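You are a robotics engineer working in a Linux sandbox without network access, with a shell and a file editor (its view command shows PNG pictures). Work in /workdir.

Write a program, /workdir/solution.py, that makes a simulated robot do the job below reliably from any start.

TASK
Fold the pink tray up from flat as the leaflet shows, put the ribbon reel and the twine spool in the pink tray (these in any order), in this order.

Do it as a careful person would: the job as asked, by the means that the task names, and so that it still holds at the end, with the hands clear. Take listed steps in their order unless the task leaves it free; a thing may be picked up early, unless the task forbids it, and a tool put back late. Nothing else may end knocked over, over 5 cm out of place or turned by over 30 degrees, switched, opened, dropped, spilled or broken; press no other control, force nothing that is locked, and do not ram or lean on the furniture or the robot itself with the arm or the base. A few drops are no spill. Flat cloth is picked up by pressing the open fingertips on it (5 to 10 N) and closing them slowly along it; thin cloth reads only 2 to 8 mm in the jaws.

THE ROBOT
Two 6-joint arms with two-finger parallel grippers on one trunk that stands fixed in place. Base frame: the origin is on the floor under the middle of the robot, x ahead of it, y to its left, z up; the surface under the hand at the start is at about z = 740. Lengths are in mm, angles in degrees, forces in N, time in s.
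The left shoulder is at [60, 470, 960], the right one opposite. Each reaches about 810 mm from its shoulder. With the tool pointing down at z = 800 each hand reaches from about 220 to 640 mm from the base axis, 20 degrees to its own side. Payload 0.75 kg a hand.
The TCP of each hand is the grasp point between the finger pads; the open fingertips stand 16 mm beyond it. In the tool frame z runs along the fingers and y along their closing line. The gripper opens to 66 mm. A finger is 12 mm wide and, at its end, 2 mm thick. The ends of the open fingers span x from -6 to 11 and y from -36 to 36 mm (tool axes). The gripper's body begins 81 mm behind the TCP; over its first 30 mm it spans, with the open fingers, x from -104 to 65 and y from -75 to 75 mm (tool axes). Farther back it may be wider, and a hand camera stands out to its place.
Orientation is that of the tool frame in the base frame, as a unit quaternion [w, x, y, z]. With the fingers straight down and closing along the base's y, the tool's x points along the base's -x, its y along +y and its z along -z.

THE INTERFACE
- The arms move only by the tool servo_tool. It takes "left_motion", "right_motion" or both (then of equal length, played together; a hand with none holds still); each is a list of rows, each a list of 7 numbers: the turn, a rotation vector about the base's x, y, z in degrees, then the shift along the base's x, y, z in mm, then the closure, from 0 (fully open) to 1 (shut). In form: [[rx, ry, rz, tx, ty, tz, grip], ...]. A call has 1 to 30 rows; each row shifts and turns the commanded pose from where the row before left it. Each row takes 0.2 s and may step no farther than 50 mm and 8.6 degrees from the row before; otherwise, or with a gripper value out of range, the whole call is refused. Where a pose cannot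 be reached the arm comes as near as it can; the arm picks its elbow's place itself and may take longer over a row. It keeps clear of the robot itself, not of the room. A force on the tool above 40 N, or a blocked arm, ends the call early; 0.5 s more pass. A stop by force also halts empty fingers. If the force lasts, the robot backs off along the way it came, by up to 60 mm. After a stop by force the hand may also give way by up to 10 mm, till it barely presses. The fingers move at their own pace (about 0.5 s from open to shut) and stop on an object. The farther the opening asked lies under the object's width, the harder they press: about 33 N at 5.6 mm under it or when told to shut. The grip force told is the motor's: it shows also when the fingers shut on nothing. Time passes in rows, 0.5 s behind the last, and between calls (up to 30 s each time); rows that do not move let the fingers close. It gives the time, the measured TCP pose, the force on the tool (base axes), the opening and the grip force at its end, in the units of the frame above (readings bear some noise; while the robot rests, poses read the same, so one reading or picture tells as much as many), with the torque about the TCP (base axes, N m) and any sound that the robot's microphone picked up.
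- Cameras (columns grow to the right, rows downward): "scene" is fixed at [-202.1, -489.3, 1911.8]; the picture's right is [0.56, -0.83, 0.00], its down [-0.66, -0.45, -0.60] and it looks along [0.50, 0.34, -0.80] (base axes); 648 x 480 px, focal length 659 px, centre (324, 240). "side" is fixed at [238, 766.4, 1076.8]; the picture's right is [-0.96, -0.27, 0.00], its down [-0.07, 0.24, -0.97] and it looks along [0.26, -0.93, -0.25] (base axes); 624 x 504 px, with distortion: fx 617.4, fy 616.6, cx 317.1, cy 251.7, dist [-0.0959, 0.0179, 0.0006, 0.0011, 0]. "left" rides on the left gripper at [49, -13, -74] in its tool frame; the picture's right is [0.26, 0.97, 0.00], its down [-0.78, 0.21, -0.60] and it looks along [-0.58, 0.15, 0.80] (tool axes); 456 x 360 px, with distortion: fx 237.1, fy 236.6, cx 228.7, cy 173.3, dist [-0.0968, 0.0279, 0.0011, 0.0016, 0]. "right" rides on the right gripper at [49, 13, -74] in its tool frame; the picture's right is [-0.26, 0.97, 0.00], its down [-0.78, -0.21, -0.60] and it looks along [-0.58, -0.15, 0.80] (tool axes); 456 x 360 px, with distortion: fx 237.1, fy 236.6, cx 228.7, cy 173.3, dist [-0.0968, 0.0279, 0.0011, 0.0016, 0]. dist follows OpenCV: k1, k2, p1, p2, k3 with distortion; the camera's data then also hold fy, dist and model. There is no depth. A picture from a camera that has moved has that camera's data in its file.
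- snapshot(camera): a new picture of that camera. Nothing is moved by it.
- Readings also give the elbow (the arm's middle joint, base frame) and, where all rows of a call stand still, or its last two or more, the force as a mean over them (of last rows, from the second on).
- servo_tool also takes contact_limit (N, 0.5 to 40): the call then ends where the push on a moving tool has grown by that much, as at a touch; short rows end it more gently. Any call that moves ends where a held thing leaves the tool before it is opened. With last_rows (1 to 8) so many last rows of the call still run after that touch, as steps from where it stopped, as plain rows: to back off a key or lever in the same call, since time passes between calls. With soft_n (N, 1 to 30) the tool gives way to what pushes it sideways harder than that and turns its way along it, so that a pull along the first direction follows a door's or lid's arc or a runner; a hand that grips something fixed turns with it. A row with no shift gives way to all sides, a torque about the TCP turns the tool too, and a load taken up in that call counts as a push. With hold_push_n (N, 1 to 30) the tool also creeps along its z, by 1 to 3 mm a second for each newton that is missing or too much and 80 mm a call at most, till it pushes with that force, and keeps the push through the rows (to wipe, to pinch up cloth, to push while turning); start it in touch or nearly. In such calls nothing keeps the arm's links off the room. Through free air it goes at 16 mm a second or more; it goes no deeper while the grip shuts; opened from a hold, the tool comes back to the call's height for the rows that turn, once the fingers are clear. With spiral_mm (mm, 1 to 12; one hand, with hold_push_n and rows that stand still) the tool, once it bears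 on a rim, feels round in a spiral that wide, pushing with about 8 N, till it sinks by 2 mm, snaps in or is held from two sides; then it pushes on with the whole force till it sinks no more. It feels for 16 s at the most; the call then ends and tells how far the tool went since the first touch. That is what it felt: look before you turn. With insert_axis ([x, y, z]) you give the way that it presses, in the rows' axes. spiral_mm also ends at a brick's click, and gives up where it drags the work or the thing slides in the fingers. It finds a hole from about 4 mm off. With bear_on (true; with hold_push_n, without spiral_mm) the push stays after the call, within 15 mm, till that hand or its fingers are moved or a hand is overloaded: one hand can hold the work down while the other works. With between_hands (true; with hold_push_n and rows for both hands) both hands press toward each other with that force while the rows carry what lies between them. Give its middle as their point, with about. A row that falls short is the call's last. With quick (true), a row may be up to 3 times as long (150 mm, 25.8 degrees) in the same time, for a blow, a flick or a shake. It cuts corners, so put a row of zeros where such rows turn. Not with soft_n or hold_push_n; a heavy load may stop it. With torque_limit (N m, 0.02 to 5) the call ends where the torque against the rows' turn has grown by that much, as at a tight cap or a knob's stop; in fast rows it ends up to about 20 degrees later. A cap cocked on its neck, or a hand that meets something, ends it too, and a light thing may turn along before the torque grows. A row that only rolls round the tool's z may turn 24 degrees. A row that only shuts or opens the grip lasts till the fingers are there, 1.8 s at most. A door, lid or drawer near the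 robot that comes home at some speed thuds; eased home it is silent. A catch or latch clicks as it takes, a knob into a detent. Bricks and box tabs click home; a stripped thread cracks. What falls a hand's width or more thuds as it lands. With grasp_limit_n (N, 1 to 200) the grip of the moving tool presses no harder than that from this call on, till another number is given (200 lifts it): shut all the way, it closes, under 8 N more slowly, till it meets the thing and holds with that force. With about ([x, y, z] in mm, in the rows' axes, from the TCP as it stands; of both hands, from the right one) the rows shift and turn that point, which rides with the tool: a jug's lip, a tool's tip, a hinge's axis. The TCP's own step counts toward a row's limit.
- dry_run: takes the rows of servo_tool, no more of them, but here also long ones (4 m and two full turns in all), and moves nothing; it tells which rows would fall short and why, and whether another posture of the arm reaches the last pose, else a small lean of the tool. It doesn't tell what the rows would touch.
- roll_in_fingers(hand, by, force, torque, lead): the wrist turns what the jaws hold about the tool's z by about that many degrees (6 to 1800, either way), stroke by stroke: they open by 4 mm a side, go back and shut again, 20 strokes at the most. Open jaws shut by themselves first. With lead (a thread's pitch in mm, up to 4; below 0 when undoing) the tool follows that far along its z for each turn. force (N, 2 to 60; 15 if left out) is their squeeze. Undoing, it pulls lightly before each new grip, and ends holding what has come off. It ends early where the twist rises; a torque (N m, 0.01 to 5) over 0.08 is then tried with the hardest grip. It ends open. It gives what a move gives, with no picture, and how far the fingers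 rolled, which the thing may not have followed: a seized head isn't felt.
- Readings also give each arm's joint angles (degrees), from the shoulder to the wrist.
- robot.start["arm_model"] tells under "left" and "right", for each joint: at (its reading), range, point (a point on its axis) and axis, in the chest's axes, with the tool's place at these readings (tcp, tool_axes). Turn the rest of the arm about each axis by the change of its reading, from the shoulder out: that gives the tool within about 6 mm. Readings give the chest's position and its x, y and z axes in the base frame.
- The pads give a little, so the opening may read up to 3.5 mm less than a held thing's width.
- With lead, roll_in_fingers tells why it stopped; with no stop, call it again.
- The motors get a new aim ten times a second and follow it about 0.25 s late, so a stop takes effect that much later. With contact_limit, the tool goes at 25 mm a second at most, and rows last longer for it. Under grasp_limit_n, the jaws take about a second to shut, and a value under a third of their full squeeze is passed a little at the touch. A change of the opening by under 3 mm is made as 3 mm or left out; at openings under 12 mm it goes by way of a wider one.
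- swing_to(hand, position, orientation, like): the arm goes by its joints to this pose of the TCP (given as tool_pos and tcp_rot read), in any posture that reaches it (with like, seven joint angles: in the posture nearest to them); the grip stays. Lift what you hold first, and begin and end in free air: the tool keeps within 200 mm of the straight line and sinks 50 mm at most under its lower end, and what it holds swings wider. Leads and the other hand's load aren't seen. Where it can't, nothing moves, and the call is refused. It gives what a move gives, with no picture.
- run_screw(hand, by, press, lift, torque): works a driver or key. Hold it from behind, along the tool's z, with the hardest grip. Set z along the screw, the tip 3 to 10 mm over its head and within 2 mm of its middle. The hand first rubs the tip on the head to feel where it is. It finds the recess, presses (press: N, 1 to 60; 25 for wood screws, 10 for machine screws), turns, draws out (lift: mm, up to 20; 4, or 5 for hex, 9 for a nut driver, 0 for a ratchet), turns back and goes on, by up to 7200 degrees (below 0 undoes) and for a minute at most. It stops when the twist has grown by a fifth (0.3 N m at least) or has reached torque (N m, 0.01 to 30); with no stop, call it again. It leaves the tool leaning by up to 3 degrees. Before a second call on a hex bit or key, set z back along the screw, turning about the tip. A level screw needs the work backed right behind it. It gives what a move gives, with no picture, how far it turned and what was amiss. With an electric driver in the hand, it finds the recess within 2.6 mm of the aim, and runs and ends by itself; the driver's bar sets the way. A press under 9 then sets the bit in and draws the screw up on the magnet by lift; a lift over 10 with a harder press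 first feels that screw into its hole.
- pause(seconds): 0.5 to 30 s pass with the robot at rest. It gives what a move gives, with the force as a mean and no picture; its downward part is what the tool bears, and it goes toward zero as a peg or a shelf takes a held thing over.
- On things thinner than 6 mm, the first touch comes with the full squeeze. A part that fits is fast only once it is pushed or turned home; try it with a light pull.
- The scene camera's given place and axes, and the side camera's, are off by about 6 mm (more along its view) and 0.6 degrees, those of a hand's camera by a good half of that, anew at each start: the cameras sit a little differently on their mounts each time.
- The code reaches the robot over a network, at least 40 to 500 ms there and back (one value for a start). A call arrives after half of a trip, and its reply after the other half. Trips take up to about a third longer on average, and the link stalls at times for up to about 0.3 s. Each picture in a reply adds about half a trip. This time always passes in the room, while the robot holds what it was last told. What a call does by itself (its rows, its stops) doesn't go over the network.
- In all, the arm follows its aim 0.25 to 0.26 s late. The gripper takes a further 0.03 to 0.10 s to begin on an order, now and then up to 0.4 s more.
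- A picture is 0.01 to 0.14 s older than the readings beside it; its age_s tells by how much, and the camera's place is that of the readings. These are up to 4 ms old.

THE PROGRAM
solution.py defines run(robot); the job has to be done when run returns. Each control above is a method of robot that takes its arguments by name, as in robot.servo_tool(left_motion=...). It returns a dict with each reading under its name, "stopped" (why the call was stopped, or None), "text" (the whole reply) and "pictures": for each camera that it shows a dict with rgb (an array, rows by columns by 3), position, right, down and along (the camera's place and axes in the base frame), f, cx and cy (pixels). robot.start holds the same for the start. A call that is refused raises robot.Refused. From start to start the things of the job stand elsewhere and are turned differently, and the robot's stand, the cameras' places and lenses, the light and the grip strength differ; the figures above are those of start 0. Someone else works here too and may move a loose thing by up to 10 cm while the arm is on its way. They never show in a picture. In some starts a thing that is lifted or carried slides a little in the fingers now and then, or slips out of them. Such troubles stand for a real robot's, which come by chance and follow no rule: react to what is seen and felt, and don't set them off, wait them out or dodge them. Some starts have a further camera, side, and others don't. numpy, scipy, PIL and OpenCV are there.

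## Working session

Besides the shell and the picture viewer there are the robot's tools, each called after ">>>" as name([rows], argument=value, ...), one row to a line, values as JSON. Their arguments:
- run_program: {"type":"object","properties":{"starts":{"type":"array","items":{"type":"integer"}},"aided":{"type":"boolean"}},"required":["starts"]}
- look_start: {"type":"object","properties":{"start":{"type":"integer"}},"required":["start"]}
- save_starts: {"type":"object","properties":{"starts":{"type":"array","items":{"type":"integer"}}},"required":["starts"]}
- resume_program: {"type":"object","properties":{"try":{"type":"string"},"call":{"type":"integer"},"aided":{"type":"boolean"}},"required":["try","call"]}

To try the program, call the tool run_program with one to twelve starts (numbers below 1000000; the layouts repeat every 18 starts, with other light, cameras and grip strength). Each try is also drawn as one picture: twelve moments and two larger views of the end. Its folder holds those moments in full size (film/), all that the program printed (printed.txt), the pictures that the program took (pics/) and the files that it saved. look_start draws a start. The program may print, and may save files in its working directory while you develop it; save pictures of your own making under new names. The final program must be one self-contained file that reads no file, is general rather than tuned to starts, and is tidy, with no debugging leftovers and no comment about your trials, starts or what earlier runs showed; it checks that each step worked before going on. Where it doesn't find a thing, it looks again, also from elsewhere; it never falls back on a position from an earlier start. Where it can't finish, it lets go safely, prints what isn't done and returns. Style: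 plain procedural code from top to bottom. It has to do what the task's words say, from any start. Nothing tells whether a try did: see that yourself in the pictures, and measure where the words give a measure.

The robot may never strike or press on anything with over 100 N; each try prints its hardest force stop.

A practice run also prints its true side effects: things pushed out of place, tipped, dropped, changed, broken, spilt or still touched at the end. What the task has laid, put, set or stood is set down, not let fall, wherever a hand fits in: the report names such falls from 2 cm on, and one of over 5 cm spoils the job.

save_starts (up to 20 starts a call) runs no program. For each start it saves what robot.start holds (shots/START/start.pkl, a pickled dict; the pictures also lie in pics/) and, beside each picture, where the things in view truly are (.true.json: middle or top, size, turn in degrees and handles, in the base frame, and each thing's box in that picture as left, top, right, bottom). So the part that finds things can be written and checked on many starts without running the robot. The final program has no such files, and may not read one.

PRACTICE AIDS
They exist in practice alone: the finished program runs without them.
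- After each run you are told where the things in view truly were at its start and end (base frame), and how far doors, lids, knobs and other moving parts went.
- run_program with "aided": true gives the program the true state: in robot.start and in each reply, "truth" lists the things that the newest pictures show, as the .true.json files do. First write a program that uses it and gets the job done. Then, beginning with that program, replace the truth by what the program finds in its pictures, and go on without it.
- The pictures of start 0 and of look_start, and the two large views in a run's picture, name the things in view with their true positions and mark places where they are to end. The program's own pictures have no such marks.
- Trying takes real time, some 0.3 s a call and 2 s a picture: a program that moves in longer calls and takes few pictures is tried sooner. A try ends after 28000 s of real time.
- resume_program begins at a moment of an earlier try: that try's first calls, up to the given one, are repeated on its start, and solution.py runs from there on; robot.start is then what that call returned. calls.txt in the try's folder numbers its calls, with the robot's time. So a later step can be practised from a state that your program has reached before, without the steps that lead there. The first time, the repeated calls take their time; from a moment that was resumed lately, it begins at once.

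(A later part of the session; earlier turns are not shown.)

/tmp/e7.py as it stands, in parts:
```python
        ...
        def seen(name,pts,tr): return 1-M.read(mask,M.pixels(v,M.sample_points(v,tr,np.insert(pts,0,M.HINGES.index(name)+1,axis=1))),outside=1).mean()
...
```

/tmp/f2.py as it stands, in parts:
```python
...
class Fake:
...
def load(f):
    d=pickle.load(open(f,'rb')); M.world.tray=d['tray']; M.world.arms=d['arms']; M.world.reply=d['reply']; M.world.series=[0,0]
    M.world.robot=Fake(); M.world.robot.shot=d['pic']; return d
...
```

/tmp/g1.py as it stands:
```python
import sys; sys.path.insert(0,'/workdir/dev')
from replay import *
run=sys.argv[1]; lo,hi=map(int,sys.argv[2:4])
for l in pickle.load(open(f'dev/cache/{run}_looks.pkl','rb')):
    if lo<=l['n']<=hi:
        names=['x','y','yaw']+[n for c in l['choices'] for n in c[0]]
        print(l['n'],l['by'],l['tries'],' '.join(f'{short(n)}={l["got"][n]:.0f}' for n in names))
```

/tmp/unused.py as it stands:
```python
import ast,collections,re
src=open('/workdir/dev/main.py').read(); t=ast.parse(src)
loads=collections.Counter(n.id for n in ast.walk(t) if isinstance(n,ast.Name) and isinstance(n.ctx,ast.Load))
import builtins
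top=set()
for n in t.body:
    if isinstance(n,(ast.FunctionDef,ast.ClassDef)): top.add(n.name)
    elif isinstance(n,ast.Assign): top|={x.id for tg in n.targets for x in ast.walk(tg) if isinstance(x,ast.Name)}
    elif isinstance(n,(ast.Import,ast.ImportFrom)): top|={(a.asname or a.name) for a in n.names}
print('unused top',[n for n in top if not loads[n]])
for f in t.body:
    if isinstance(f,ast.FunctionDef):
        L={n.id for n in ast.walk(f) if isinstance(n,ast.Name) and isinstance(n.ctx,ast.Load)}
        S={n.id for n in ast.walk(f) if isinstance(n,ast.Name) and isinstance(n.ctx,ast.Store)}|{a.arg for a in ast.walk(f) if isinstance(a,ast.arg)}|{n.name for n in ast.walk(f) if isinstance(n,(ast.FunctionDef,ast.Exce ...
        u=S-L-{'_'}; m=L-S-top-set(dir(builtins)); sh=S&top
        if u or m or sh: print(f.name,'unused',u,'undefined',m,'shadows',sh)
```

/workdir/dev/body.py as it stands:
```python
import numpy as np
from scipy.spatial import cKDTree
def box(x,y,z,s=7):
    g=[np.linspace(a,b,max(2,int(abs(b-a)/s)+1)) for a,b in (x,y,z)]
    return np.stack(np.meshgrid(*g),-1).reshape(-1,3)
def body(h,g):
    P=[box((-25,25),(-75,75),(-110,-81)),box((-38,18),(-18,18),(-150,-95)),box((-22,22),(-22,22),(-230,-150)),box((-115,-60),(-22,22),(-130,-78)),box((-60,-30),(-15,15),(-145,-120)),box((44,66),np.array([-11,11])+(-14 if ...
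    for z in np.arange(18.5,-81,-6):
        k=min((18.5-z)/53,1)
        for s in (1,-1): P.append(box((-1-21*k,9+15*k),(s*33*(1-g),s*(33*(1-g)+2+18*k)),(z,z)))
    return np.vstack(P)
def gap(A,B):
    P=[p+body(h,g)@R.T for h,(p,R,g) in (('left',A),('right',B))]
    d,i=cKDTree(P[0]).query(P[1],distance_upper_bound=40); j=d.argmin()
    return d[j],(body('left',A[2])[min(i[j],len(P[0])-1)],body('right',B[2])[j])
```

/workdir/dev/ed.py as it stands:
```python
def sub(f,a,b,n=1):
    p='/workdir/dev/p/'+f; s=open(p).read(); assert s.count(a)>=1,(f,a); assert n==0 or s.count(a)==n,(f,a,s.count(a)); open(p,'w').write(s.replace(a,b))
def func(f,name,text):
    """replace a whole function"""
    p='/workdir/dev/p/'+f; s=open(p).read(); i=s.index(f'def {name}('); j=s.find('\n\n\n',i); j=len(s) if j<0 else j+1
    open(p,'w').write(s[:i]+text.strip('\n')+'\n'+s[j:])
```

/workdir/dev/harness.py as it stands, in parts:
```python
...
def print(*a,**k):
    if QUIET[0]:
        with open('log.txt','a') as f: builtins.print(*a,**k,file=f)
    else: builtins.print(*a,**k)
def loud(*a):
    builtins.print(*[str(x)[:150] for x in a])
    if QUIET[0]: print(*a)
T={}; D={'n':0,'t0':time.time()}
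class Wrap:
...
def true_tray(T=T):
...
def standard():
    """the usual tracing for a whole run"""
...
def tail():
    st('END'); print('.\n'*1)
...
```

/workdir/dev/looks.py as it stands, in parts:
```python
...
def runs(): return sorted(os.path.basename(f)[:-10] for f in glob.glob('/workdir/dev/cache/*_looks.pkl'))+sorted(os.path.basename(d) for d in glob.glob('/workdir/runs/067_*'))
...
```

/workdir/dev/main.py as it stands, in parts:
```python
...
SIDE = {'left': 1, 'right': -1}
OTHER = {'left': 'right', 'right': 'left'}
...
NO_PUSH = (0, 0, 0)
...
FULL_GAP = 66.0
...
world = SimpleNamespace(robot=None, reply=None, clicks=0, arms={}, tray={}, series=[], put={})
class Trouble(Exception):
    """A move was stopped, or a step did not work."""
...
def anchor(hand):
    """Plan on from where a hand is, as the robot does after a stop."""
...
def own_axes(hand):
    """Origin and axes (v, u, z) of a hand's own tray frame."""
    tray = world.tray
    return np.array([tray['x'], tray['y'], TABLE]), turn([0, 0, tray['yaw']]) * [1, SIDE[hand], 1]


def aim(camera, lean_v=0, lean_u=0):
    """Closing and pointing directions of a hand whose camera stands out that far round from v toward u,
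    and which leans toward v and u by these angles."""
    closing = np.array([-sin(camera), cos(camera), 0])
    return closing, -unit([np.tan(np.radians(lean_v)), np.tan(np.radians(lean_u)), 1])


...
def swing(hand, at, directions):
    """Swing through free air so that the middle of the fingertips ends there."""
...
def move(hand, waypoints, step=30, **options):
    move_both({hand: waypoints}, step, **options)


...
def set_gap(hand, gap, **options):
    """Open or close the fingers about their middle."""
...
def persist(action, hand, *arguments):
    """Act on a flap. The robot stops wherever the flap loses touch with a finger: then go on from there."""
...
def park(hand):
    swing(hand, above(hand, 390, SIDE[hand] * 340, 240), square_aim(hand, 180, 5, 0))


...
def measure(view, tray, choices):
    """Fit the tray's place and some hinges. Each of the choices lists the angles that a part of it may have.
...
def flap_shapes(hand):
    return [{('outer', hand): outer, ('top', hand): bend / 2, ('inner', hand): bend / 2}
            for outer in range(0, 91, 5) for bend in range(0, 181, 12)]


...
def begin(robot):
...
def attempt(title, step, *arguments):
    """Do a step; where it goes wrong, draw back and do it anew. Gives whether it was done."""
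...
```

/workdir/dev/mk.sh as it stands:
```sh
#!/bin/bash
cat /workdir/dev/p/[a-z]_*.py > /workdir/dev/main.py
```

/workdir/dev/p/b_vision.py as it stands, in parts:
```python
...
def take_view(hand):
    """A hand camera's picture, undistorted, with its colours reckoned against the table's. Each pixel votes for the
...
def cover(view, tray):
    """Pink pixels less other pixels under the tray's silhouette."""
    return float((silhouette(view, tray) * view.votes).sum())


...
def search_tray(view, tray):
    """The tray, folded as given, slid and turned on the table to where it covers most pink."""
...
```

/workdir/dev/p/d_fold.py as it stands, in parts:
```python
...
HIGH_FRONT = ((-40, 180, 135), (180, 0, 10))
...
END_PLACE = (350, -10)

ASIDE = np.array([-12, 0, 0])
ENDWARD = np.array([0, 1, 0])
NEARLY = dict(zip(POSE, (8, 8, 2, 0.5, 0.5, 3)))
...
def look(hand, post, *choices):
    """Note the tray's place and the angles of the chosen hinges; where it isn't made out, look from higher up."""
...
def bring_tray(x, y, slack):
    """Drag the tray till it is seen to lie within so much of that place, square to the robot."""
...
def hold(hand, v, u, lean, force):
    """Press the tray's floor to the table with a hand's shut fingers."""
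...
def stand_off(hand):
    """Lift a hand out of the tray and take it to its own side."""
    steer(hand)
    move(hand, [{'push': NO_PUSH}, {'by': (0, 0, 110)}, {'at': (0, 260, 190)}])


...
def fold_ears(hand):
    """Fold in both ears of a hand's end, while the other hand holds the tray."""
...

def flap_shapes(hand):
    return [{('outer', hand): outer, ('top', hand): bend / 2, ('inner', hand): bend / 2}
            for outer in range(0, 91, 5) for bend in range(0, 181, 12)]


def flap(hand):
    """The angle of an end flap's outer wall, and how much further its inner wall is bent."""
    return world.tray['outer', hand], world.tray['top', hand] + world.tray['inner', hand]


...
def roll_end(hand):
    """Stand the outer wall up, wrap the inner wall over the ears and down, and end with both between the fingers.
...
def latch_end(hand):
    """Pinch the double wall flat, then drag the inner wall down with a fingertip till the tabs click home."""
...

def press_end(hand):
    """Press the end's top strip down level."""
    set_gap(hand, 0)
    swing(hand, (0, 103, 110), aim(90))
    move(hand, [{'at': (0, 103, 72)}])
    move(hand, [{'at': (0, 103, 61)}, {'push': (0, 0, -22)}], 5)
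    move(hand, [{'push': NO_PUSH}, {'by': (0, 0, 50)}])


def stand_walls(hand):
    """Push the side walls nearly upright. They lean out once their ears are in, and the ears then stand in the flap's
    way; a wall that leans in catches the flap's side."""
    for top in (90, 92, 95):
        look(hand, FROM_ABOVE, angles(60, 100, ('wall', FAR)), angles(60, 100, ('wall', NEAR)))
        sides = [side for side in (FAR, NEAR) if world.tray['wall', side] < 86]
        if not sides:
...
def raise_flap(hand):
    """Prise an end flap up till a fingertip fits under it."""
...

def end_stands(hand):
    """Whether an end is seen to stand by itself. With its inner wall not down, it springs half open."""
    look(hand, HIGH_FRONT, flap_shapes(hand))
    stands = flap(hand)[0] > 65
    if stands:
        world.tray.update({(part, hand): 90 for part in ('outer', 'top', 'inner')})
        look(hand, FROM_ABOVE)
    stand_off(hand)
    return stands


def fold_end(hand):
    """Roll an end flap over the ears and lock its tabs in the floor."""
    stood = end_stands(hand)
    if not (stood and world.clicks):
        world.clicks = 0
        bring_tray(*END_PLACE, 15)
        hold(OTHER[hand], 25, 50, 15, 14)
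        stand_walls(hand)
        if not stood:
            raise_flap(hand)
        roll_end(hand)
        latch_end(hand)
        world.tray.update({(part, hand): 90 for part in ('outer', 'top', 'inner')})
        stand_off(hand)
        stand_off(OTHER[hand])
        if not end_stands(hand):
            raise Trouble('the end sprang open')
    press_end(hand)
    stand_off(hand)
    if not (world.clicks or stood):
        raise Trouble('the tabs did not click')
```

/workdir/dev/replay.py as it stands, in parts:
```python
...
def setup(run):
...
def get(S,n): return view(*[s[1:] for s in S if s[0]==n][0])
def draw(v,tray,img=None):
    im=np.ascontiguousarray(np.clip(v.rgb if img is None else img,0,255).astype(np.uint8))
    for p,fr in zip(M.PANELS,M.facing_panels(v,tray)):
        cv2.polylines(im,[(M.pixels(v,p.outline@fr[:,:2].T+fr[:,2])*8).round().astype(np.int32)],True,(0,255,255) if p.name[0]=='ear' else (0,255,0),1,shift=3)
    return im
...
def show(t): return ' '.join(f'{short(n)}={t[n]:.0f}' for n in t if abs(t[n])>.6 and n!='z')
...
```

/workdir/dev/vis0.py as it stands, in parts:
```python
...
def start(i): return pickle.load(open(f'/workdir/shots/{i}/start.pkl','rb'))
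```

```bash
cd /workdir; cat > /tmp/k1.py <<'E'
import sys; sys.path.insert(0,'/workdir/dev')
from replay import *
run='070_start243'; S=setup(run)
L={l['n']:l for l in pickle.load(open(f'dev/cache/{run}_looks.pkl','rb'))}
prior=L[361]['prior']; print(show(prior)); ims=[]
for n in (361,369,431,438,502,519,583):
    v=get(S,n); M.world.tray=dict(prior)
    t,q=M.measure(v,prior,[M.flap_shapes('left')]); t2,q2=M.measure(v,M.search_tray(v,prior),[M.flap_shapes('left')]); t3,q3=M.measure(v,prior,[])
    k=['x','y','yaw',('outer','left'),('top','left'),('inner','left')]
    print(n,*[' '.join(f'{a[x]:.0f}' for x in k)+f' q{b:.3f} |' for a,b in((t,q),(t2,q2),(t3,q3))])
    if n in(361,431,502): ims.append(np.vstack([draw(v,t),draw(v,t3)]))
for n in (389,460,504,521,585):
    v=get(S,n); M.world.tray=dict(prior)
    t,q=M.measure(v,prior,[M.flap_shapes('left')]); t3,q3=M.measure(v,prior,[])
    print(n,*[' '.join(f'{a[x]:.0f}' for x in k)+f' q{b:.3f} |' for a,b in((t,q),(t3,q3))])
cv2.imwrite('/tmp/a.png',np.hstack(ims)[...,::-1])
E
python3 /tmp/k1.py
```

```text
x=349 y=-9 wf=91 wn=90 oL=90 tL=90 iL=90 efL=88 enL=88 efR=94 enR=86
361 353 -4 0 73 57 37 q1.026 | 353 -4 -0 89 89 90 q1.066 | 353 -4 0 90 90 90 q1.071 |
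369 353 -3 0 82 47 55 q1.043 | 359 -4 -1 92 90 90 q1.037 | 352 -4 0 90 90 90 q1.059 |
431 353 -6 1 90 89 90 q1.072 | 353 -6 0 90 89 90 q1.067 | 353 -7 1 90 90 90 q1.071 |
438 354 -6 1 91 89 90 q1.068 | 354 -6 1 90 89 90 q1.062 | 354 -6 1 90 90 90 q1.065 |
502 345 -9 0 43 42 31 q1.047 | 354 21 1 89 89 90 q1.076 | 349 -9 0 90 90 90 q0.816 |
519 346 -14 0 37 34 42 q1.072 | 355 21 1 89 90 90 q1.081 | 349 -9 0 90 90 90 q0.837 |
583 351 -7 -0 89 90 90 q1.073 | 351 -6 0 90 90 90 q1.077 | 351 -7 0 90 90 90 q1.086 |
389 345 -3 0 100 90 90 q1.036 | 351 -3 0 90 90 90 q1.070 |
460 352 12 0 75 42 53 q1.071 | 353 18 0 90 90 90 q1.067 |
504 353 22 1 76 52 49 q1.059 | 354 22 0 90 90 90 q1.075 |
521 353 21 1 75 51 49 q1.065 | 354 22 0 90 90 90 q1.070 |
585 350 -5 -0 90 90 90 q1.074 | 350 -5 -0 90 90 90 q1.074 |
```

View /tmp/a.png

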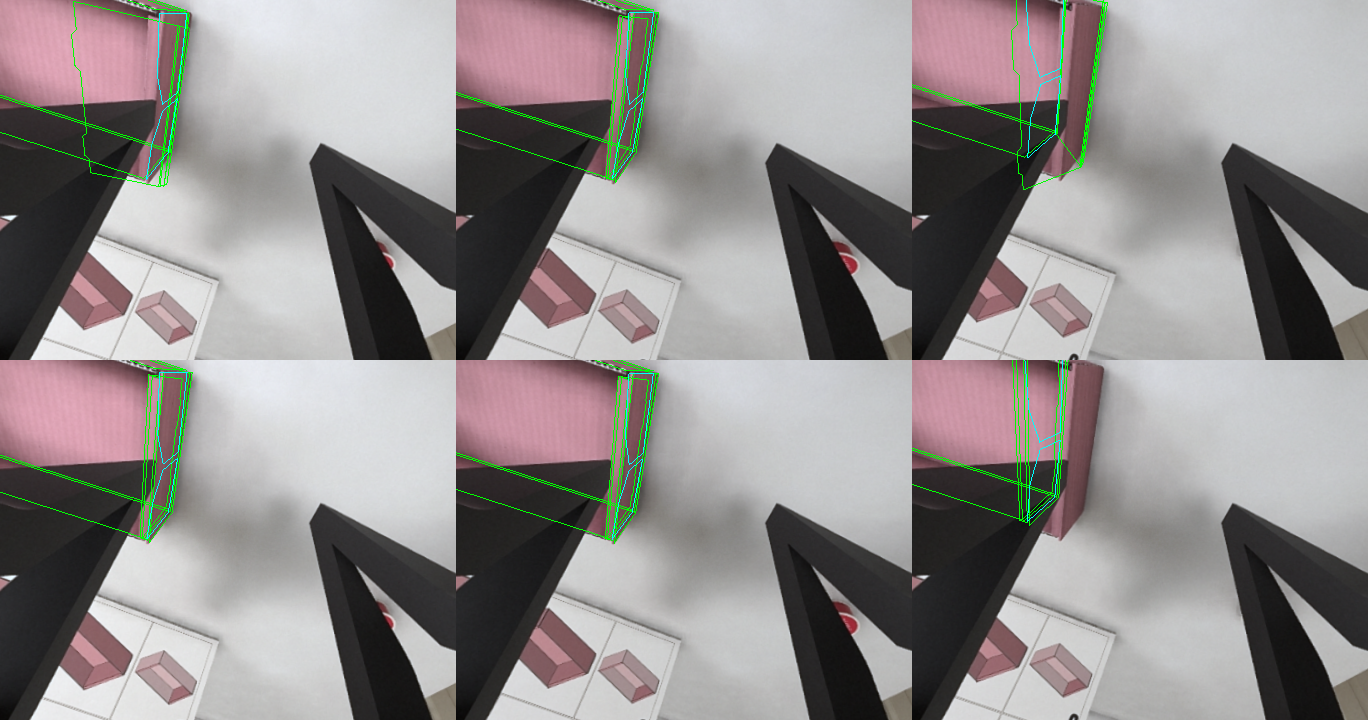

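```bash
cd /workdir; cat > /tmp/k2.py <<'E'
import sys,glob,pickle; sys.path.insert(0,'/workdir/dev')
import harness as H, numpy as np
M=H.M; out=[]
for f in sorted(glob.glob('runs/*/v*.pkl')):
    if f[5:8]<'045': continue
    try: d=pickle.load(open(f,'rb')); t=H.true_tray(d['truth']); h=d['cam']
    except Exception as e: continue
    if h not in M.HANDS or not isinstance(d.get('arms'),dict) or not hasattr(d['arms'][h],'brightest'): continue
    o=t.get(('outer',h),0); b=t.get(('top',h),0)+t.get(('inner',h),0)
    if o<15 and b<20: continue
    M.world.tray=d['tray']; a=d['arms'][h]; org,A=M.own_axes(h); p=A.T@(a.place+a.rotation@[4,0,16.5]-org)
    post=[n for n in('FROM_ABOVE','HIGH_FRONT','FROM_END','FROM_FRONT') if np.linalg.norm(p-getattr(M,n)[0])<8]
    if post: out.append((f,h,post[0],round(o),round(b)))
pickle.dump(out,open('/tmp/ends.pkl','wb'))
from collections import Counter
print(Counter((p,o>80) for f,h,p,o,b in out))
for e in out:
    if e[3]<=80: print(e[0][5:],*e[1:])
E
python3 /tmp/k2.py; for s in 232 233 234 235 236 237 238 239 240 241 242; do echo 070_start$s; done | xargs -P2 -n1 timeout 280 python3 dev/record.py 2>&1 | tail -12
```

```text
Counter({('FROM_END', True): 136, ('FROM_END', False): 37, ('HIGH_FRONT', True): 11, ('FROM_ABOVE', True): 11, ('HIGH_FRONT', False): 10, ('FROM_FRONT', False): 9})
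051_start1/v050.pkl left FROM_END 53 99
051_start1/v052.pkl left FROM_FRONT 53 99
051_start1/v055.pkl left FROM_FRONT 44 99
051_start2/v050.pkl left FROM_END 51 105
051_start2/v052.pkl left FROM_FRONT 51 105
051_start2/v053.pkl left FROM_END 15 104
051_start2/v056.pkl left FROM_FRONT 16 104
051_start2/v058.pkl left FROM_FRONT 25 104
051_start2/v059.pkl left FROM_END 25 105
051_start4/v050.pkl left FROM_END 51 104
051_start4/v052.pkl left FROM_FRONT 51 104
051_start4/v053.pkl left FROM_END 43 104
051_start4/v055.pkl left FROM_FRONT 43 104
051_start8/v051.pkl left FROM_END 51 105
051_start8/v053.pkl left FROM_FRONT 51 105
051_start8/v055.pkl left FROM_FRONT 49 105
053_start4/v001.pkl left FROM_END 51 104
053_start4/v003.pkl left FROM_END 51 104
053_start4/v004.pkl left FROM_END 51 104
053_start4/v005.pkl left HIGH_FRONT 51 104
053_start4/v006.pkl left FROM_END 51 106
053_start4/v007.pkl left FROM_END 51 106
053_start4/v009.pkl left FROM_END 51 106
053_start4/v010.pkl left HIGH_FRONT 51 106
053_start4/v011.pkl left FROM_END 51 106
053_start4/v012.pkl left FROM_END 51 106
053_start4/v014.pkl left FROM_END 51 106
053_start4/v015.pkl left HIGH_FRONT 51 106
053_start4/v016.pkl left FROM_END 51 106
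053_start4/v017.pkl left FROM_END 51 106
053_start4/v019.pkl left FROM_END 51 106
053_start4/v020.pkl left HIGH_FRONT 51 106
053_start4/v021.pkl left FROM_END 51 107
054_start1/v064.pkl right FROM_END 52 114
054_start1/v065.pkl right FROM_END 52 114
054_start1/v066.pkl right FROM_END 52 114
054_start1/v067.pkl right FROM_END 52 114
054_start1/v068.pkl right HIGH_FRONT 52 114
054_start2/v053.pkl left FROM_END 50 84
054_start2/v055.pkl left FROM_END 50 84
054_start2/v056.pkl left HIGH_FRONT 50 84
054_start2/v057.pkl left FROM_END 50 90
054_start2/v059.pkl left FROM_END 50 90
054_start2/v060.pkl left HIGH_FRONT 50 90
054_start2/v061.pkl left FROM_END 50 104
054_start2/v063.pkl left FROM_END 50 104
054_start2/v064.pkl left HIGH_FRONT 50 104
054_start2/v065.pkl left FROM_END 52 116
054_start8/v059.pkl right FROM_END 52 109
054_start8/v060.pkl right FROM_END 52 109
054_start8/v061.pkl right FROM_END 52 109
054_start8/v062.pkl right FROM_END 52 109
054_start8/v063.pkl right HIGH_FRONT 52 109
062_start5/v055.pkl left FROM_END 52 108
062_start5/v057.pkl left FROM_END 52 108
062_start5/v058.pkl left HIGH_FRONT 52 108
The tray is folded, and the ribbon reel and the twine spool are in it.
070_start236 used 78 of 78
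The tray is folded, and the ribbon reel and the twine spool are in it.
070_start238 used 79 of 79
The tray is folded, and the ribbon reel and the twine spool are in it.
070_start239 used 81 of 81
The tray is folded, and the ribbon reel and the twine spool are in it.
070_start240 used 79 of 79
The tray is folded, and the ribbon reel and the twine spool are in it.
070_start241 used 79 of 79
The tray is folded, and the ribbon reel and the twine spool are in it.
070_start242 used 79 of 79
```

```bash
cd /workdir; python3 /tmp/g1.py 070_start236 300 460; cat > /tmp/k3.py <<'E'
import sys; sys.path.insert(0,'/workdir/dev')
from looks import *
from multiprocessing import Pool
def cases(job):
    if job[0]=='pkl':
        f,h,post,o,b=job[1]; d=pickle.load(open(f,'rb')); R.M.world.robot=R.Fake()
        M.world.tray=d['tray']; M.world.arms=d['arms']; M.world.reply=d['reply']; M.world.series=[0,0]; M.world.robot.shot=d['pic']
        t=H.true_tray(d['truth']); ref={**d['tray'],**{k:v for k,v in t.items() if k not in('x','y','yaw')}}
        v=M.take_view(h); ref=M.measure(v,{**ref,**{k:t[k] for k in('x','y','yaw')}},[])[0] if M.world.__setattr__('tray',ref) is None else 0
        yield (f[5:],post,o),h,v,ref
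    else:
        run=job[1]; S=R.setup(run); L=pickle.load(open(f'dev/cache/{run}_looks.pkl','rb'))
        for l in L:
            h=l['hand']
            if l['by']!='end_stands' or l['prior']['outer',h]!=90 or l['tries']>1: continue
            M.world.arms[h].errors=l['errors']; M.world.tray=l['prior']; v=R.get(S,l['n'])
            org,A=M.own_axes(h); cam=A.T@(v.camera[:3,3]-org); post='HIGH_FRONT' if cam[0]<-60 else 'FROM_ABOVE' if cam[2]>240 else 'FROM_END'
            yield (f'{run}/{l["n"]}',post,90),h,v,max(M.measure(v,g,[]) for g in [l['prior']])[0]
def job(j):
    out=[]; rng=np.random.default_rng(1)
    for tag,h,v,ref in cases(j):
        for du in (-25,-10,0,10):
            prior={**ref,**{(p,h):90 for p in('outer','top','inner')},'y':ref['y']+M.SIDE[h]*du,'x':ref['x']+rng.normal()*3,'yaw':ref['yaw']+rng.normal()}
            M.world.tray=prior; ch=[M.flap_shapes(h)]; s=M.search_tray(v,prior); l1=M.measure(v,prior,[]); l2=M.measure(v,s,[])
            fits=[M.measure(v,g,ch) for g in (prior,s,l1[0])]
            out.append((tag,du,[(t['outer',h],M.SIDE[h]*(t['y']-ref['y']),q) for t,q in fits+[l1,l2]]))
    return out
if __name__=='__main__':
    E=pickle.load(open('/tmp/ends.pkl','rb')); seen=set(); J=[]
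    for e in E:
        k=(e[0].split('/')[1],e[1],e[2],e[3]//8)
        if e[2]!='FROM_FRONT' and k not in seen and (e[3]<80 or e[2]!='FROM_END'): seen.add(k); J.append(('pkl',e))
    J+=[('run',r) for r in runs() if r[:3] in('069','070')]
    pickle.dump(sum(Pool(2).map(job,J,1),[]),open('/tmp/k3.pkl','wb'))
E
time timeout 570 python3 /tmp/k3.py
```

```text
305 raise_flap 1 x=350 y=-10 yaw=-0 oL=10 tL=-2 iL=0
343 end_stands 1 x=352 y=-9 yaw=-0 oL=90 tL=90 iL=90
345 end_stands 1 x=351 y=-9 yaw=-0
355 end_stands 1 x=351 y=-9 yaw=-0 oR=0 tR=-2 iR=-1
358 bring_tray 1 x=352 y=-10 yaw=-0
365 stand_walls 1 x=351 y=-10 yaw=-0 wf=91 wn=91
367 raise_flap 1 x=351 y=-9 yaw=-0 oR=-0 tR=-1 iR=-0
378 raise_flap 1 x=351 y=-9 yaw=-1 oR=9 tR=-1 iR=1
416 end_stands 1 x=362 y=15 yaw=-1 oR=68 tR=48 iR=84
418 end_stands 1 x=351 y=3 yaw=-0
428 put_thing 1 x=352 y=-18 yaw=-1
448 put_thing 1 x=353 y=-20 yaw=-1
460 put_thing 1 x=352 y=-20 yaw=-1
real	9m30.011s
user	0m0.525s
sys	0m0.059s
```

```bash
cd /workdir; pkill -f k3.py; cat > /tmp/k4.py <<'E'
import sys; sys.path.insert(0,'/workdir/dev')
from replay import *
import time
run='070_start236'; S=setup(run)
L={l['n']:l for l in pickle.load(open(f'dev/cache/{run}_looks.pkl','rb'))}; ims=[]
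k=['x','y','yaw',('outer','right'),('top','right'),('inner','right')]
for n in (416,418,428):
    l=L[n]; v=get(S,n); prior=l['prior']; M.world.tray=dict(prior); t0=time.time()
    a=M.measure(v,prior,l['choices']); t1=time.time(); s=M.search_tray(v,prior); t2=time.time(); b=M.measure(v,s,l['choices']); c=M.measure(v,prior,[]); d=M.measure(v,s,[])
    print(n,*[' '.join(f'{t[x]:.0f}' for x in k)+f' q{q:.3f} |' for t,q in(a,b,c,d)],'s',s['x'],s['y'],s['yaw'],'%.1f %.1f'%(t1-t0,t2-t1)); ims.append(draw(v,l['got']))
cv2.imwrite('/tmp/a.png',np.hstack(ims)[...,::-1])
E
python3 /tmp/k4.py; export OMP_NUM_THREADS=1 OPENBLAS_NUM_THREADS=1; nohup python3 /tmp/k3.py > /tmp/k3.log 2>&1 &
```

```text
416 351 -16 -0 90 89 90 q0.943 | 362 15 -1 68 48 84 q1.037 | 352 -16 -1 90 90 90 q0.948 | 365 15 -1 90 90 90 q1.018 | s 370.0 15.0 -8 0.8 0.1
418 351 3 -0 90 90 90 q1.030 | 352 4 -0 90 90 90 q1.027 | 351 3 -0 90 90 90 q1.030 | 352 4 -0 90 90 90 q1.027 | s 360.0 10.0 -4 0.5 0.1
428 352 -18 -1 90 90 90 q1.072 | 350 -72 -1 90 90 90 q0.805 | 352 -18 -1 90 90 90 q1.072 | 350 -72 -1 90 90 90 q0.805 | s 350.0 -120.0 -4 0.5 0.1
```

View /tmp/a.png

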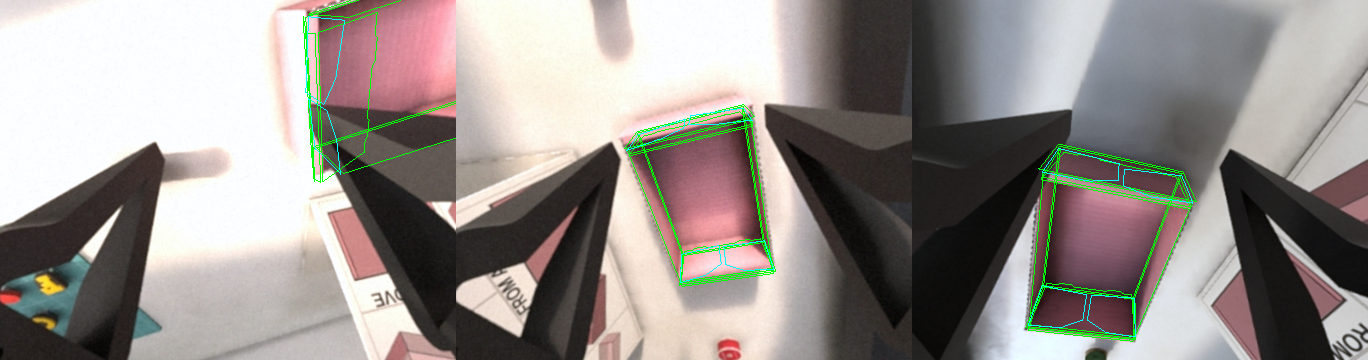

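```bash
cd /workdir; pkill -f k3.py; cat dev/ed.py; cat > /tmp/k5.py <<'E'
import sys; sys.path.insert(0,'/workdir/dev'); sys.path.insert(0,'/tmp')
from k3 import *
def job(j):
    out=[]
    for tag,h,v,ref in cases(j):
        if tag[1]=='FROM_END' and tag[2]>80: continue
        r=[]
        for du in (-12,-6,0,6,12):
            t={**ref,'y':ref['y']+M.SIDE[h]*du}
            a,b=(M.cover(v,{**t,**{(p,h):x for p in('outer','top','inner')}}) for x in (90,52)); r.append(a-b)
        out.append((tag,r))
    return out
if __name__=='__main__':
    E=pickle.load(open('/tmp/ends.pkl','rb')); seen=set(); J=[]
    for e in E:
        k=(e[0].split('/')[1],e[1],e[2],e[3]//8)
        if e[2]!='FROM_FRONT' and k not in seen and (e[3]<80 or e[2]!='FROM_END'): seen.add(k); J.append(('pkl',e))
    J+=[('run',r) for r in runs() if r[:3] in('069','070')]
    A=sum(Pool(2).map(job,J,1),[]); pickle.dump(A,open('/tmp/k5.pkl','wb'))
    for post in ('HIGH_FRONT','FROM_ABOVE','FROM_END'):
        for locked in (1,0):
            B=[a for a in A if a[0][1]==post and (a[0][2]>80)==locked]
            if B:
                X=np.array([b[1] for b in B]); print(post,'locked' if locked else 'open',len(B),'min',X.min(0),'med',np.median(X,0),'max',X.max(0))
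                for b in B:
                    if (b[1][2]<300 if locked else b[1][2]>-300): print('   ',b[0],np.round(b[1]))
E
export OMP_NUM_THREADS=1 OPENBLAS_NUM_THREADS=1; time timeout 570 python3 /tmp/k5.py
```

```text
def sub(f,a,b,n=1):
    p='/workdir/dev/p/'+f; s=open(p).read(); assert s.count(a)>=1,(f,a); assert n==0 or s.count(a)==n,(f,a,s.count(a)); open(p,'w').write(s.replace(a,b))
def func(f,name,text):
    """replace a whole function"""
    p='/workdir/dev/p/'+f; s=open(p).read(); i=s.index(f'def {name}('); j=s.find('\n\n\n',i); j=len(s) if j<0 else j+1
    open(p,'w').write(s[:i]+text.strip('\n')+'\n'+s[j:])
HIGH_FRONT locked 54 min [-1493.9    35.1  1534.2  1762.5  1802.5] med [  87.5 2408.9 4577.6 4938.7 5172.1] max [1766.8 4237.5 6385.9 6600.1 6868.9]
HIGH_FRONT open 5 min [-4648.3 -4903.4 -4979.9 -4039.7 -1791.7] med [-4252.  -4480.7 -4583.2 -2985.2  -616.1] max [-4088.7 -4264.2 -4531.5 -2666.7  -108.5]
FROM_ABOVE locked 27 min [-1437.2  -459.6   258.1   596.2  1198.1] med [ 457.2 1892.9 3080.  3307.9 3398.2] max [ 813.8 2357.9 3436.5 3602.9 3820.7]
    ('070_start236/418', 'FROM_ABOVE', 90) [-1437.  -460.   258.   596.  1198.]
FROM_END open 12 min [-4770.3 -5345.3 -5430.7 -4443.8 -4440.8] med [-3368.2 -3723.7 -4071.  -2323.9  -354.9] max [ -919.  -1308.7 -1556.2 -1880.2   413.8]
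real	0m37.223s
user	1m3.301s
sys	0m0.288s
```

```bash
cd /workdir; cat > /tmp/e1.py <<'E'
import sys; sys.path.insert(0,'/workdir/dev')
from ed import *
f='d_fold.py'
sub(f,'''def flap_shapes(hand):
''','''def end_shape(hand, angle):
    """An end flap with all three creases at that angle."""
    return {(part, hand): angle for part in ('outer', 'top', 'inner')}


def flap_shapes(hand):
''')
func(f,'press_end','''
def press_end(hand):
    """Centre an end between the fingers, which slides the tray back to its known place, and press its top level."""
    set_gap(hand, FULL_GAP)
    swing(hand, (0, 104.5, 110), aim(180))
    move(hand, [{'at': (0, 104.5, 38)}], 15)
    move(hand, [{'gap': gap} for gap in (50, 36, 24, 16, 11, 11, 11)])
    persist(set_gap, hand, 36)
    persist(move, hand, [{'by': (0, 0, 70)}])
    set_gap(hand, 0)
    swing(hand, (0, 103, 110), aim(90))
    move(hand, [{'at': (0, 103, 72)}])
    move(hand, [{'at': (0, 103, 61)}, {'push': (0, 0, -22)}], 5)
    move(hand, [{'push': NO_PUSH}, {'by': (0, 0, 50)}])
''')
func(f,'end_stands','''
def end_stands(hand):
    """Whether an end is seen to stand by itself. With its inner wall not down, it springs half open."""
    set_gap(hand, FULL_GAP)
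    swing(hand, HIGH_FRONT[0], aim(*HIGH_FRONT[1]))
    view = take_view(hand)
    stand_off(hand)
    return cover(view, world.tray) > cover(view, {**world.tray, **end_shape(hand, SPRUNG)})
''')
func(f,'fold_end','''
def fold_end(hand):
    """Roll an end flap over the ears and lock its tabs in the floor."""
    look(hand, HIGH_FRONT, flap_shapes(hand))
    stand_off(hand)
    stood = flap(hand)[0] > 70
    if stood:
        world.tray.update(end_shape(hand, 90))
    if not (stood and world.clicks):
        world.clicks = 0
        if flap(hand)[0] < 25:
            fold_ears(hand)
        bring_tray(*END_PLACE, 15)
        hold(OTHER[hand], 25, 50, 15, 14)
        stand_walls(hand)
        if not stood:
            raise_flap(hand)
        roll_end(hand)
        latch_end(hand)
        stand_off(hand)
        stand_off(OTHER[hand])
    if not (world.clicks or stood):
        world.tray.update(end_shape(hand, SPRUNG))
        raise Trouble('the tabs did not click')
    world.tray.update(end_shape(hand, 90))
    press_end(hand)
    if not end_stands(hand):
        raise Trouble('the end sprang open')
''')
sub(f,'''ASIDE = np.array([-12, 0, 0])
''','''# The angle of an end flap's creases once it has sprung open.
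SPRUNG = 52

ASIDE = np.array([-12, 0, 0])
''')
E
python3 /tmp/e1.py; cat dev/p/e_things.py; grep -n "snapshot" runs/070_start236/calls.txt | sed -n 58,64p
```

```text
# ---------------------------------------------------------------- the reel and the spool

# What a thing shows from above: how high, out to which radius, in what colour (red and blue against green), and at
# which radius that colour is absent. The reel's back is as pale as the table, and is known by its dark hole.
LABEL = SimpleNamespace(height=20, radius=23, rim=28, red=(0.6, 3), blue=(-0.3, 0.6))
BACK = SimpleNamespace(height=20, radius=22, rim=0, red=(-0.2, 0.2), blue=(-0.3, 0.15))
FLANGE = SimpleNamespace(height=30, radius=20, rim=25, red=(0.02, 0.4), blue=(-0.7, -0.16))
TWINE = SimpleNamespace(height=30, radius=12, rim=29, red=(-1.5, -0.2), blue=(-1.5, -0.16))

# The things, standing or fallen over, and the end of the tray that each goes to.
REEL = SimpleNamespace(name='ribbon reel', faces=[LABEL, BACK], end='left')
SPOOL = SimpleNamespace(name='twine spool', faces=[FLANGE, TWINE], end='right')

# Looks for a thing: the fingertips' x, their y toward the hand's own side, and the hand's aim.
SEARCH_LOOKS = [((390, 340), (180, 5, 0)), ((440, 300), (250, 0, 0)), ((380, 440), (130, 0, 0)),
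                ((330, 180), (220, 0, 0)), ((430, 90), (140, -10, 10))]

# Looks into the folded tray: the fingertips' place (v, u, z) and the hand's aim.
INSIDE_LOOKS = [((0, 40, 120), (265, 0, 0)), ((0, -20, 150), (90, 0, 10))]


def face_scores(view, face, corner, size, floor):
    """How well each millimetre of a square over the table does as the middle of a face, up to 1."""
    radius = np.hypot(*np.mgrid[-36:37, -36:37])
    disc, rim = (radius > 8) & (radius <= face.radius), abs(radius - face.rim) < 5
    shown = view.hidden == 0
    coloured = ((view.red > face.red[0]) & (view.red < face.red[1])
                & (view.blue > face.blue[0]) & (view.blue < face.blue[1]))

    def share(image, ring):
        laid = from_above(view, image, corner, 1, size, floor + face.height)
        return cv2.filter2D(laid, -1, ring / ring.sum(), borderType=cv2.BORDER_CONSTANT)

    if face is BACK:
        dark = view.rgb[..., 1] < 0.6 * cv2.morphologyEx(view.rgb[..., 1], cv2.MORPH_CLOSE, np.ones((31, 31)))
        return share(dark, rim) * (share(shown & coloured & ~dark, disc) > 0.96)
    score = share(shown & coloured, disc) / np.maximum(share(shown, disc), 0.7) - share(shown & coloured, rim)
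    return score * (share(shown & ~coloured & (view.blue > -0.13), rim) > 0.45)


def spot_thing(view, faces, floor=0):
    """The place at which a view shows one of a thing's faces; None if it doesn't."""
    reach = int(min(1.2 * (view.camera[2, 3] - TABLE), 300))
    corner = np.maximum(view.camera[:2, 3] - reach, (240, -np.inf))
    for face in faces:
        _, best, _, spot = cv2.minMaxLoc(face_scores(view, face, corner, 2 * reach, floor))
        if best > 0.72:
            return corner + spot
    return None


def find_thing(thing):
    """Look for a thing with either hand, from place after place: first standing, then fallen over."""
    for face, hand in itertools.product(thing.faces, (thing.end, OTHER[thing.end])):
        set_gap(hand, FULL_GAP)
        for (x, y), leans in SEARCH_LOOKS:
            swing(hand, above(hand, x, SIDE[hand] * y, 230), square_aim(hand, *leans))
            place = spot_thing(take_view(hand), [face])
            if place is not None:
                park(hand)
                return place
        park(hand)
    raise Trouble(f'the {thing.name} was not found')


def in_tray(place):
    v, u, _ = above('left', *place, 0)
    return abs(v) < WALL_HINGE and abs(u) < EAR_HINGE


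def leaning(camera, lean):
    """The aim of a hand that leans toward its camera."""
    return aim(camera, *np.degrees(np.arctan(np.tan(np.radians(lean)) * np.array([cos(camera), sin(camera)]))))


def grip_aims(hand, place):
    """The hand's aims for taking a thing at that place and for setting it down level in the tray: straight down, with
    the jaws along the nearest wall, or leaning back toward the shoulder where the thing is far out."""
    v, u, _ = above(hand, *place, 0)
    back = above(hand, *SHOULDER[hand][:2], 0) - (v, u, 0)
    lean = np.degrees(np.arcsin(np.clip((np.linalg.norm(back) - 570) / 216, 0, 0.5)))
    if lean == 0:
        return (aim(180 if abs(u) < 125 else 265),) * 2
    return leaning(np.degrees(np.arctan2(back[1], back[0])), lean), leaning(90, lean)


def holds(hand):
    """Whether a hand has the reel or the spool in its fingers."""
    return world.arms[hand].gap == 0 and world.reply[hand + '_finger_gap'] > 24


def take_thing(hand, thing, place):
    """Come down over a thing, looking again on the way, and grip it."""
    set_gap(hand, FULL_GAP)
    swing(hand, above(hand, *place, 170), grip_aims(hand, place)[0])
    steer(hand, 2)
    for height in (100, 58, 58, 58):
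        move(hand, [{'at': above(hand, *place, height), 'aim': grip_aims(hand, place)[0]}], 20)
        expected, place = place, spot_thing(take_view(hand), thing.faces)
        if place is None:
            raise Trouble(f'the {thing.name} is no longer there')
        if height < 100 and np.linalg.norm(place - expected) < 5:
            break
    else:
        raise Trouble(f'the {thing.name} does not stay put')
    move(hand, [{'at': above(hand, *place, 3), 'aim': grip_aims(hand, place)[0]}], 10)
    set_gap(hand, 0, grasp_limit_n=12)
    move(hand, [{}] * 2)
    if not holds(hand):
        raise Trouble(f'the {thing.name} is not in the fingers')
    return place


def set_down(hand, thing, at, directions):
    """Lift a held thing over the tray's walls, carry it there, lower it till it stands, and let go."""
    rise = max(TABLE + 105 - world.arms[hand].place[2], 0)
    move(hand, [{'by': (0, 0, rise), 'push': NO_PUSH}, {'at': at + (0, 0, 85), 'aim': directions},
                {'at': at + (0, 0, 15)}], 20)
    if not holds(hand):
        raise Trouble(f'the {thing.name} slipped out of the fingers')
    move(hand, [{'at': at}, {'push': (0, 0, -2)}], 4)
    set_gap(hand, min(world.reply[hand + '_finger_gap'] + 15, FULL_GAP), grasp_limit_n=200)
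    move(hand, [{'push': NO_PUSH}, {'by': (0, 0, 110)}], 20)


def is_put(thing):
    """Whether a thing is seen on the tray's floor. Notes where it is."""
    hand = thing.end
    world.put.pop(thing.name, None)
    set_gap(hand, FULL_GAP)
    for at, leans in INSIDE_LOOKS:
        swing(hand, at, aim(*leans))
        place = spot_thing(take_view(hand), thing.faces, 2 * HALF_CARD)
        if place is not None and in_tray(place):
            world.put[thing.name] = place
            break
    park(hand)
    return thing.name in world.put


def free_spot(hand, thing):
    """A spot on the tray's floor, toward the thing's own end if nothing stands in the way there."""
    spots = [np.array([0, SIDE[hand] * SIDE[thing.end] * u, 5]) for u in (42, -42, 56, -56)]
    taken = [above(hand, *place, 5) for place in world.put.values()]
    return max(spots, key=lambda spot: min([62] + [np.linalg.norm(spot - other) for other in taken]))


def put_thing(thing):
    """Find a thing and set it down on the tray's floor. Where it can't get there, it goes back to where it stood."""
    look(thing.end, FROM_END)
    if is_put(thing):
        return
    place = find_thing(thing)
    if not in_tray(place):
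        hand = 'left' if place[1] > 0 else 'right'
        place = take_thing(hand, thing, place)
        try:
            look(OTHER[hand], FROM_END)
            park(OTHER[hand])
            set_down(hand, thing, free_spot(hand, thing), grip_aims(hand, place)[1])
        except Trouble:
            if holds(hand):
                anchor(hand)
                set_down(hand, thing, above(hand, *place, 3), grip_aims(hand, place)[0])
            raise
        park(hand)
    if not is_put(thing):
        raise Trouble(f'the {thing.name} is not seen in the tray')
335:335 676.6 s snapshot
371:371 727.3 s snapshot
373:373 730.7 s snapshot
383:383 749.1 s snapshot
385:385 752.6 s snapshot
387:387 755.8 s snapshot
390:390 758.5 s snapshot
```

```bash
cd /workdir; dev/mk.sh; python3 /tmp/unused.py; awk 'length>120' dev/main.py; cat > dev/res243.py <<'E'
import sys; sys.path.insert(0,'/workdir/dev')
from harness import *
def run(robot):
    QUIET[0]=True; M.print=loud; standard(); rb=Wrap(robot); M.begin(rb)
    for h,v in pickle.load(open('/workdir/dev/cache/070_start243.pkl','rb')).items(): vars(M.world.arms[h]).update(v)
    M.world.series=[0,0]
    for h in M.HANDS: M.world.arms[h].gap=min(66,round(robot.start[h+'_finger_gap'])); M.anchor(h)
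    M.world.tray.update({n:90 for n in M.HINGES},x=350,y=-6,yaw=0); M.world.tray.update(M.end_shape('right',0))
    for h in M.HANDS: M.park(h)
    loud(M.attempt('fold the right end',M.fold_end,'right')); tail()
E
cp dev/res243.py solution.py; sed -n 540,547p runs/070_start243/calls.txt
```

```text
unused top ['run']
540 988.1 s servo_tool
541 989.3 s servo_tool
542 990.9 s swing_to
543 991.0 s snapshot
544 994.3 s servo_tool
545 995.9 s swing_to
546 995.9 s snapshot
547 998.8 s servo_tool
```

>>> resume_program(try="070_start243", call=543, aided=true)

```text
start 243: the program ran to its end; ended at 1358 s after 236 calls; force stops 0; side effects: none; picture: runs/072_start243/film.png
truly, at the start (base frame, mm): pink tray middle [352.0, 71.0, 741.0], turned -97.0 degrees; ribbon reel middle [463.0, 372.0, 750.0], turned -128.0 degrees; pink tray inside top [356.0, 71.0, 743.0], turned -97.0 degrees; twine spool middle [458.0, -329.0, 755.0], turned 75.0 degrees; pink tray left outer wall middle [370.0, 207.0, 741.0], turned to 0.0 degrees (shut 90.0, open 0.0); pink tray left wall top middle [374.0, 240.0, 741.0], turned to 0.0 degrees (shut 90.0, open 0.0); pink tray left inner wall middle [378.0, 271.0, 741.0], turned to 0.0 degrees (shut 90.0, open 0.0); pink tray right wall top middle [330.0, -97.0, 741.0], turned to 0.0 degrees (shut 90.0, open 0.0); pink tray right inner wall middle [326.0, -129.0, 741.0], turned to 0.0 degrees (shut 90.0, open 0.0); pink tray left front ear middle [276.0, 217.0, 741.0], turned to 0.0 degrees (shut 90.0, open 0.0); pink tray left back ear middle [463.0, 192.0, 741.0], turned to 0.0 degrees (shut 90.0, open 0.0); pink tray right outer wall middle [334.0, -65.0, 741.0], turned to 0.0 degrees (shut 90.0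, open 0.0); pink tray right back ear middle [428.0, -75.0, 741.0], turned to 0.0 degrees (shut 90.0, open 0.0); pink tray right front ear middle [241.0, -50.0, 741.0], turned to 0.0 degrees (shut 90.0, open 0.0); pink tray front wall middle [257.0, 83.0, 741.0], turned to 0.0 degrees (shut 90.0, open 0.0); pink tray back wall middle [447.0, 59.0, 741.0], turned to 0.0 degrees (shut 90.0, open 0.0)
truly, at the end (base frame, mm): pink tray middle [348.0, 27.0, 741.0], turned -90.0 degrees; ribbon reel middle [463.0, 372.0, 750.0], turned -128.0 degrees; pink tray inside top [352.0, 27.0, 743.0], turned -90.0 degrees; twine spool middle [458.0, -329.0, 755.0], turned 75.0 degrees; pink tray right inner wall middle [348.0, -153.0, 779.0], turned to 1.1 degrees (shut 90.0, open 0.0); pink tray left wall top middle [347.0, 132.0, 800.0], turned to 89.9 degrees (shut 90.0, open 0.0); pink tray left back ear middle [385.0, 132.0, 770.0], turned to 89.6 degrees (shut 90.0, open 0.0); pink tray left outer wall middle [347.0, 135.0, 771.0], turned to 89.5 degrees (shut 90.0, open 0.0); foam sticker f middle [540.0, -473.0, 754.0], turned -90.0 degrees; pink tray left inner wall middle [347.0, 128.0, 771.0], turned to 89.4 degrees (shut 90.0, open 0.0); pink tray left front ear middle [310.0, 132.0, 770.0], turned to 89.6 degrees (shut 90.0, open 0.0); pink tray right wall top middle [348.0, -141.0, 750.0], turned to 62.1 degrees (shut 90.0, open 0.0); pink tray right back ear middle [386.0, -83.0, 770.0], turned to 80.7 degrees (shut 90.0, open 0.0); pink tray right outer wall middle [348.0, -111.0, 744.0], turned to 5.0 degrees (shut 90.0, open 0.0); red foam heart middle [537.0, -539.0, 754.0], turned -90.0 degrees; pink tray right front ear middle [308.0, -92.0, 770.0], turned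 to 62.7 degrees (shut 90.0, open 0.0)
truly, parts that move: pink tray left outer wall turns from 90 (shut) to 0 (open) degrees: 0 at the start, -0.1 to 90.5 on the way, 89.5 at the end; pink tray left wall top turns from 90 (shut) to 0 (open) degrees: 0 at the start, -0.1 to 99.7 on the way, 89.9 at the end; pink tray left inner wall turns from 90 (shut) to 0 (open) degrees: 0 at the start, 0 to 111.1 on the way, 89.4 at the end; pink tray right wall top turns from 90 (shut) to 0 (open) degrees: 0 at the start, -0.1 to 118.4 on the way, 62.1 at the end; pink tray right inner wall turns from 90 (shut) to 0 (open) degrees: 0 at the start, -0.8 to 14.4 on the way, 1.1 at the end; pink tray left front ear turns from 90 (shut) to 0 (open) degrees: 0 at the start, -58.6 to 151.4 on the way, 89.6 at the end; pink tray left back ear turns from 90 (shut) to 0 (open) degrees: 0 at the start, -47.9 to 152.5 on the way, 89.6 at the end; pink tray right outer wall turns from 90 (shut) to 0 (open) degrees: 0 at the start, 0 to 17.5 on the way, 5 at the end
Trying to fold the right end: the flap resists
Trying to fold the right end: the flap resists
Trying to fold the right end: the flap resists
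Trying to fold the right end: the flap resists
False
```

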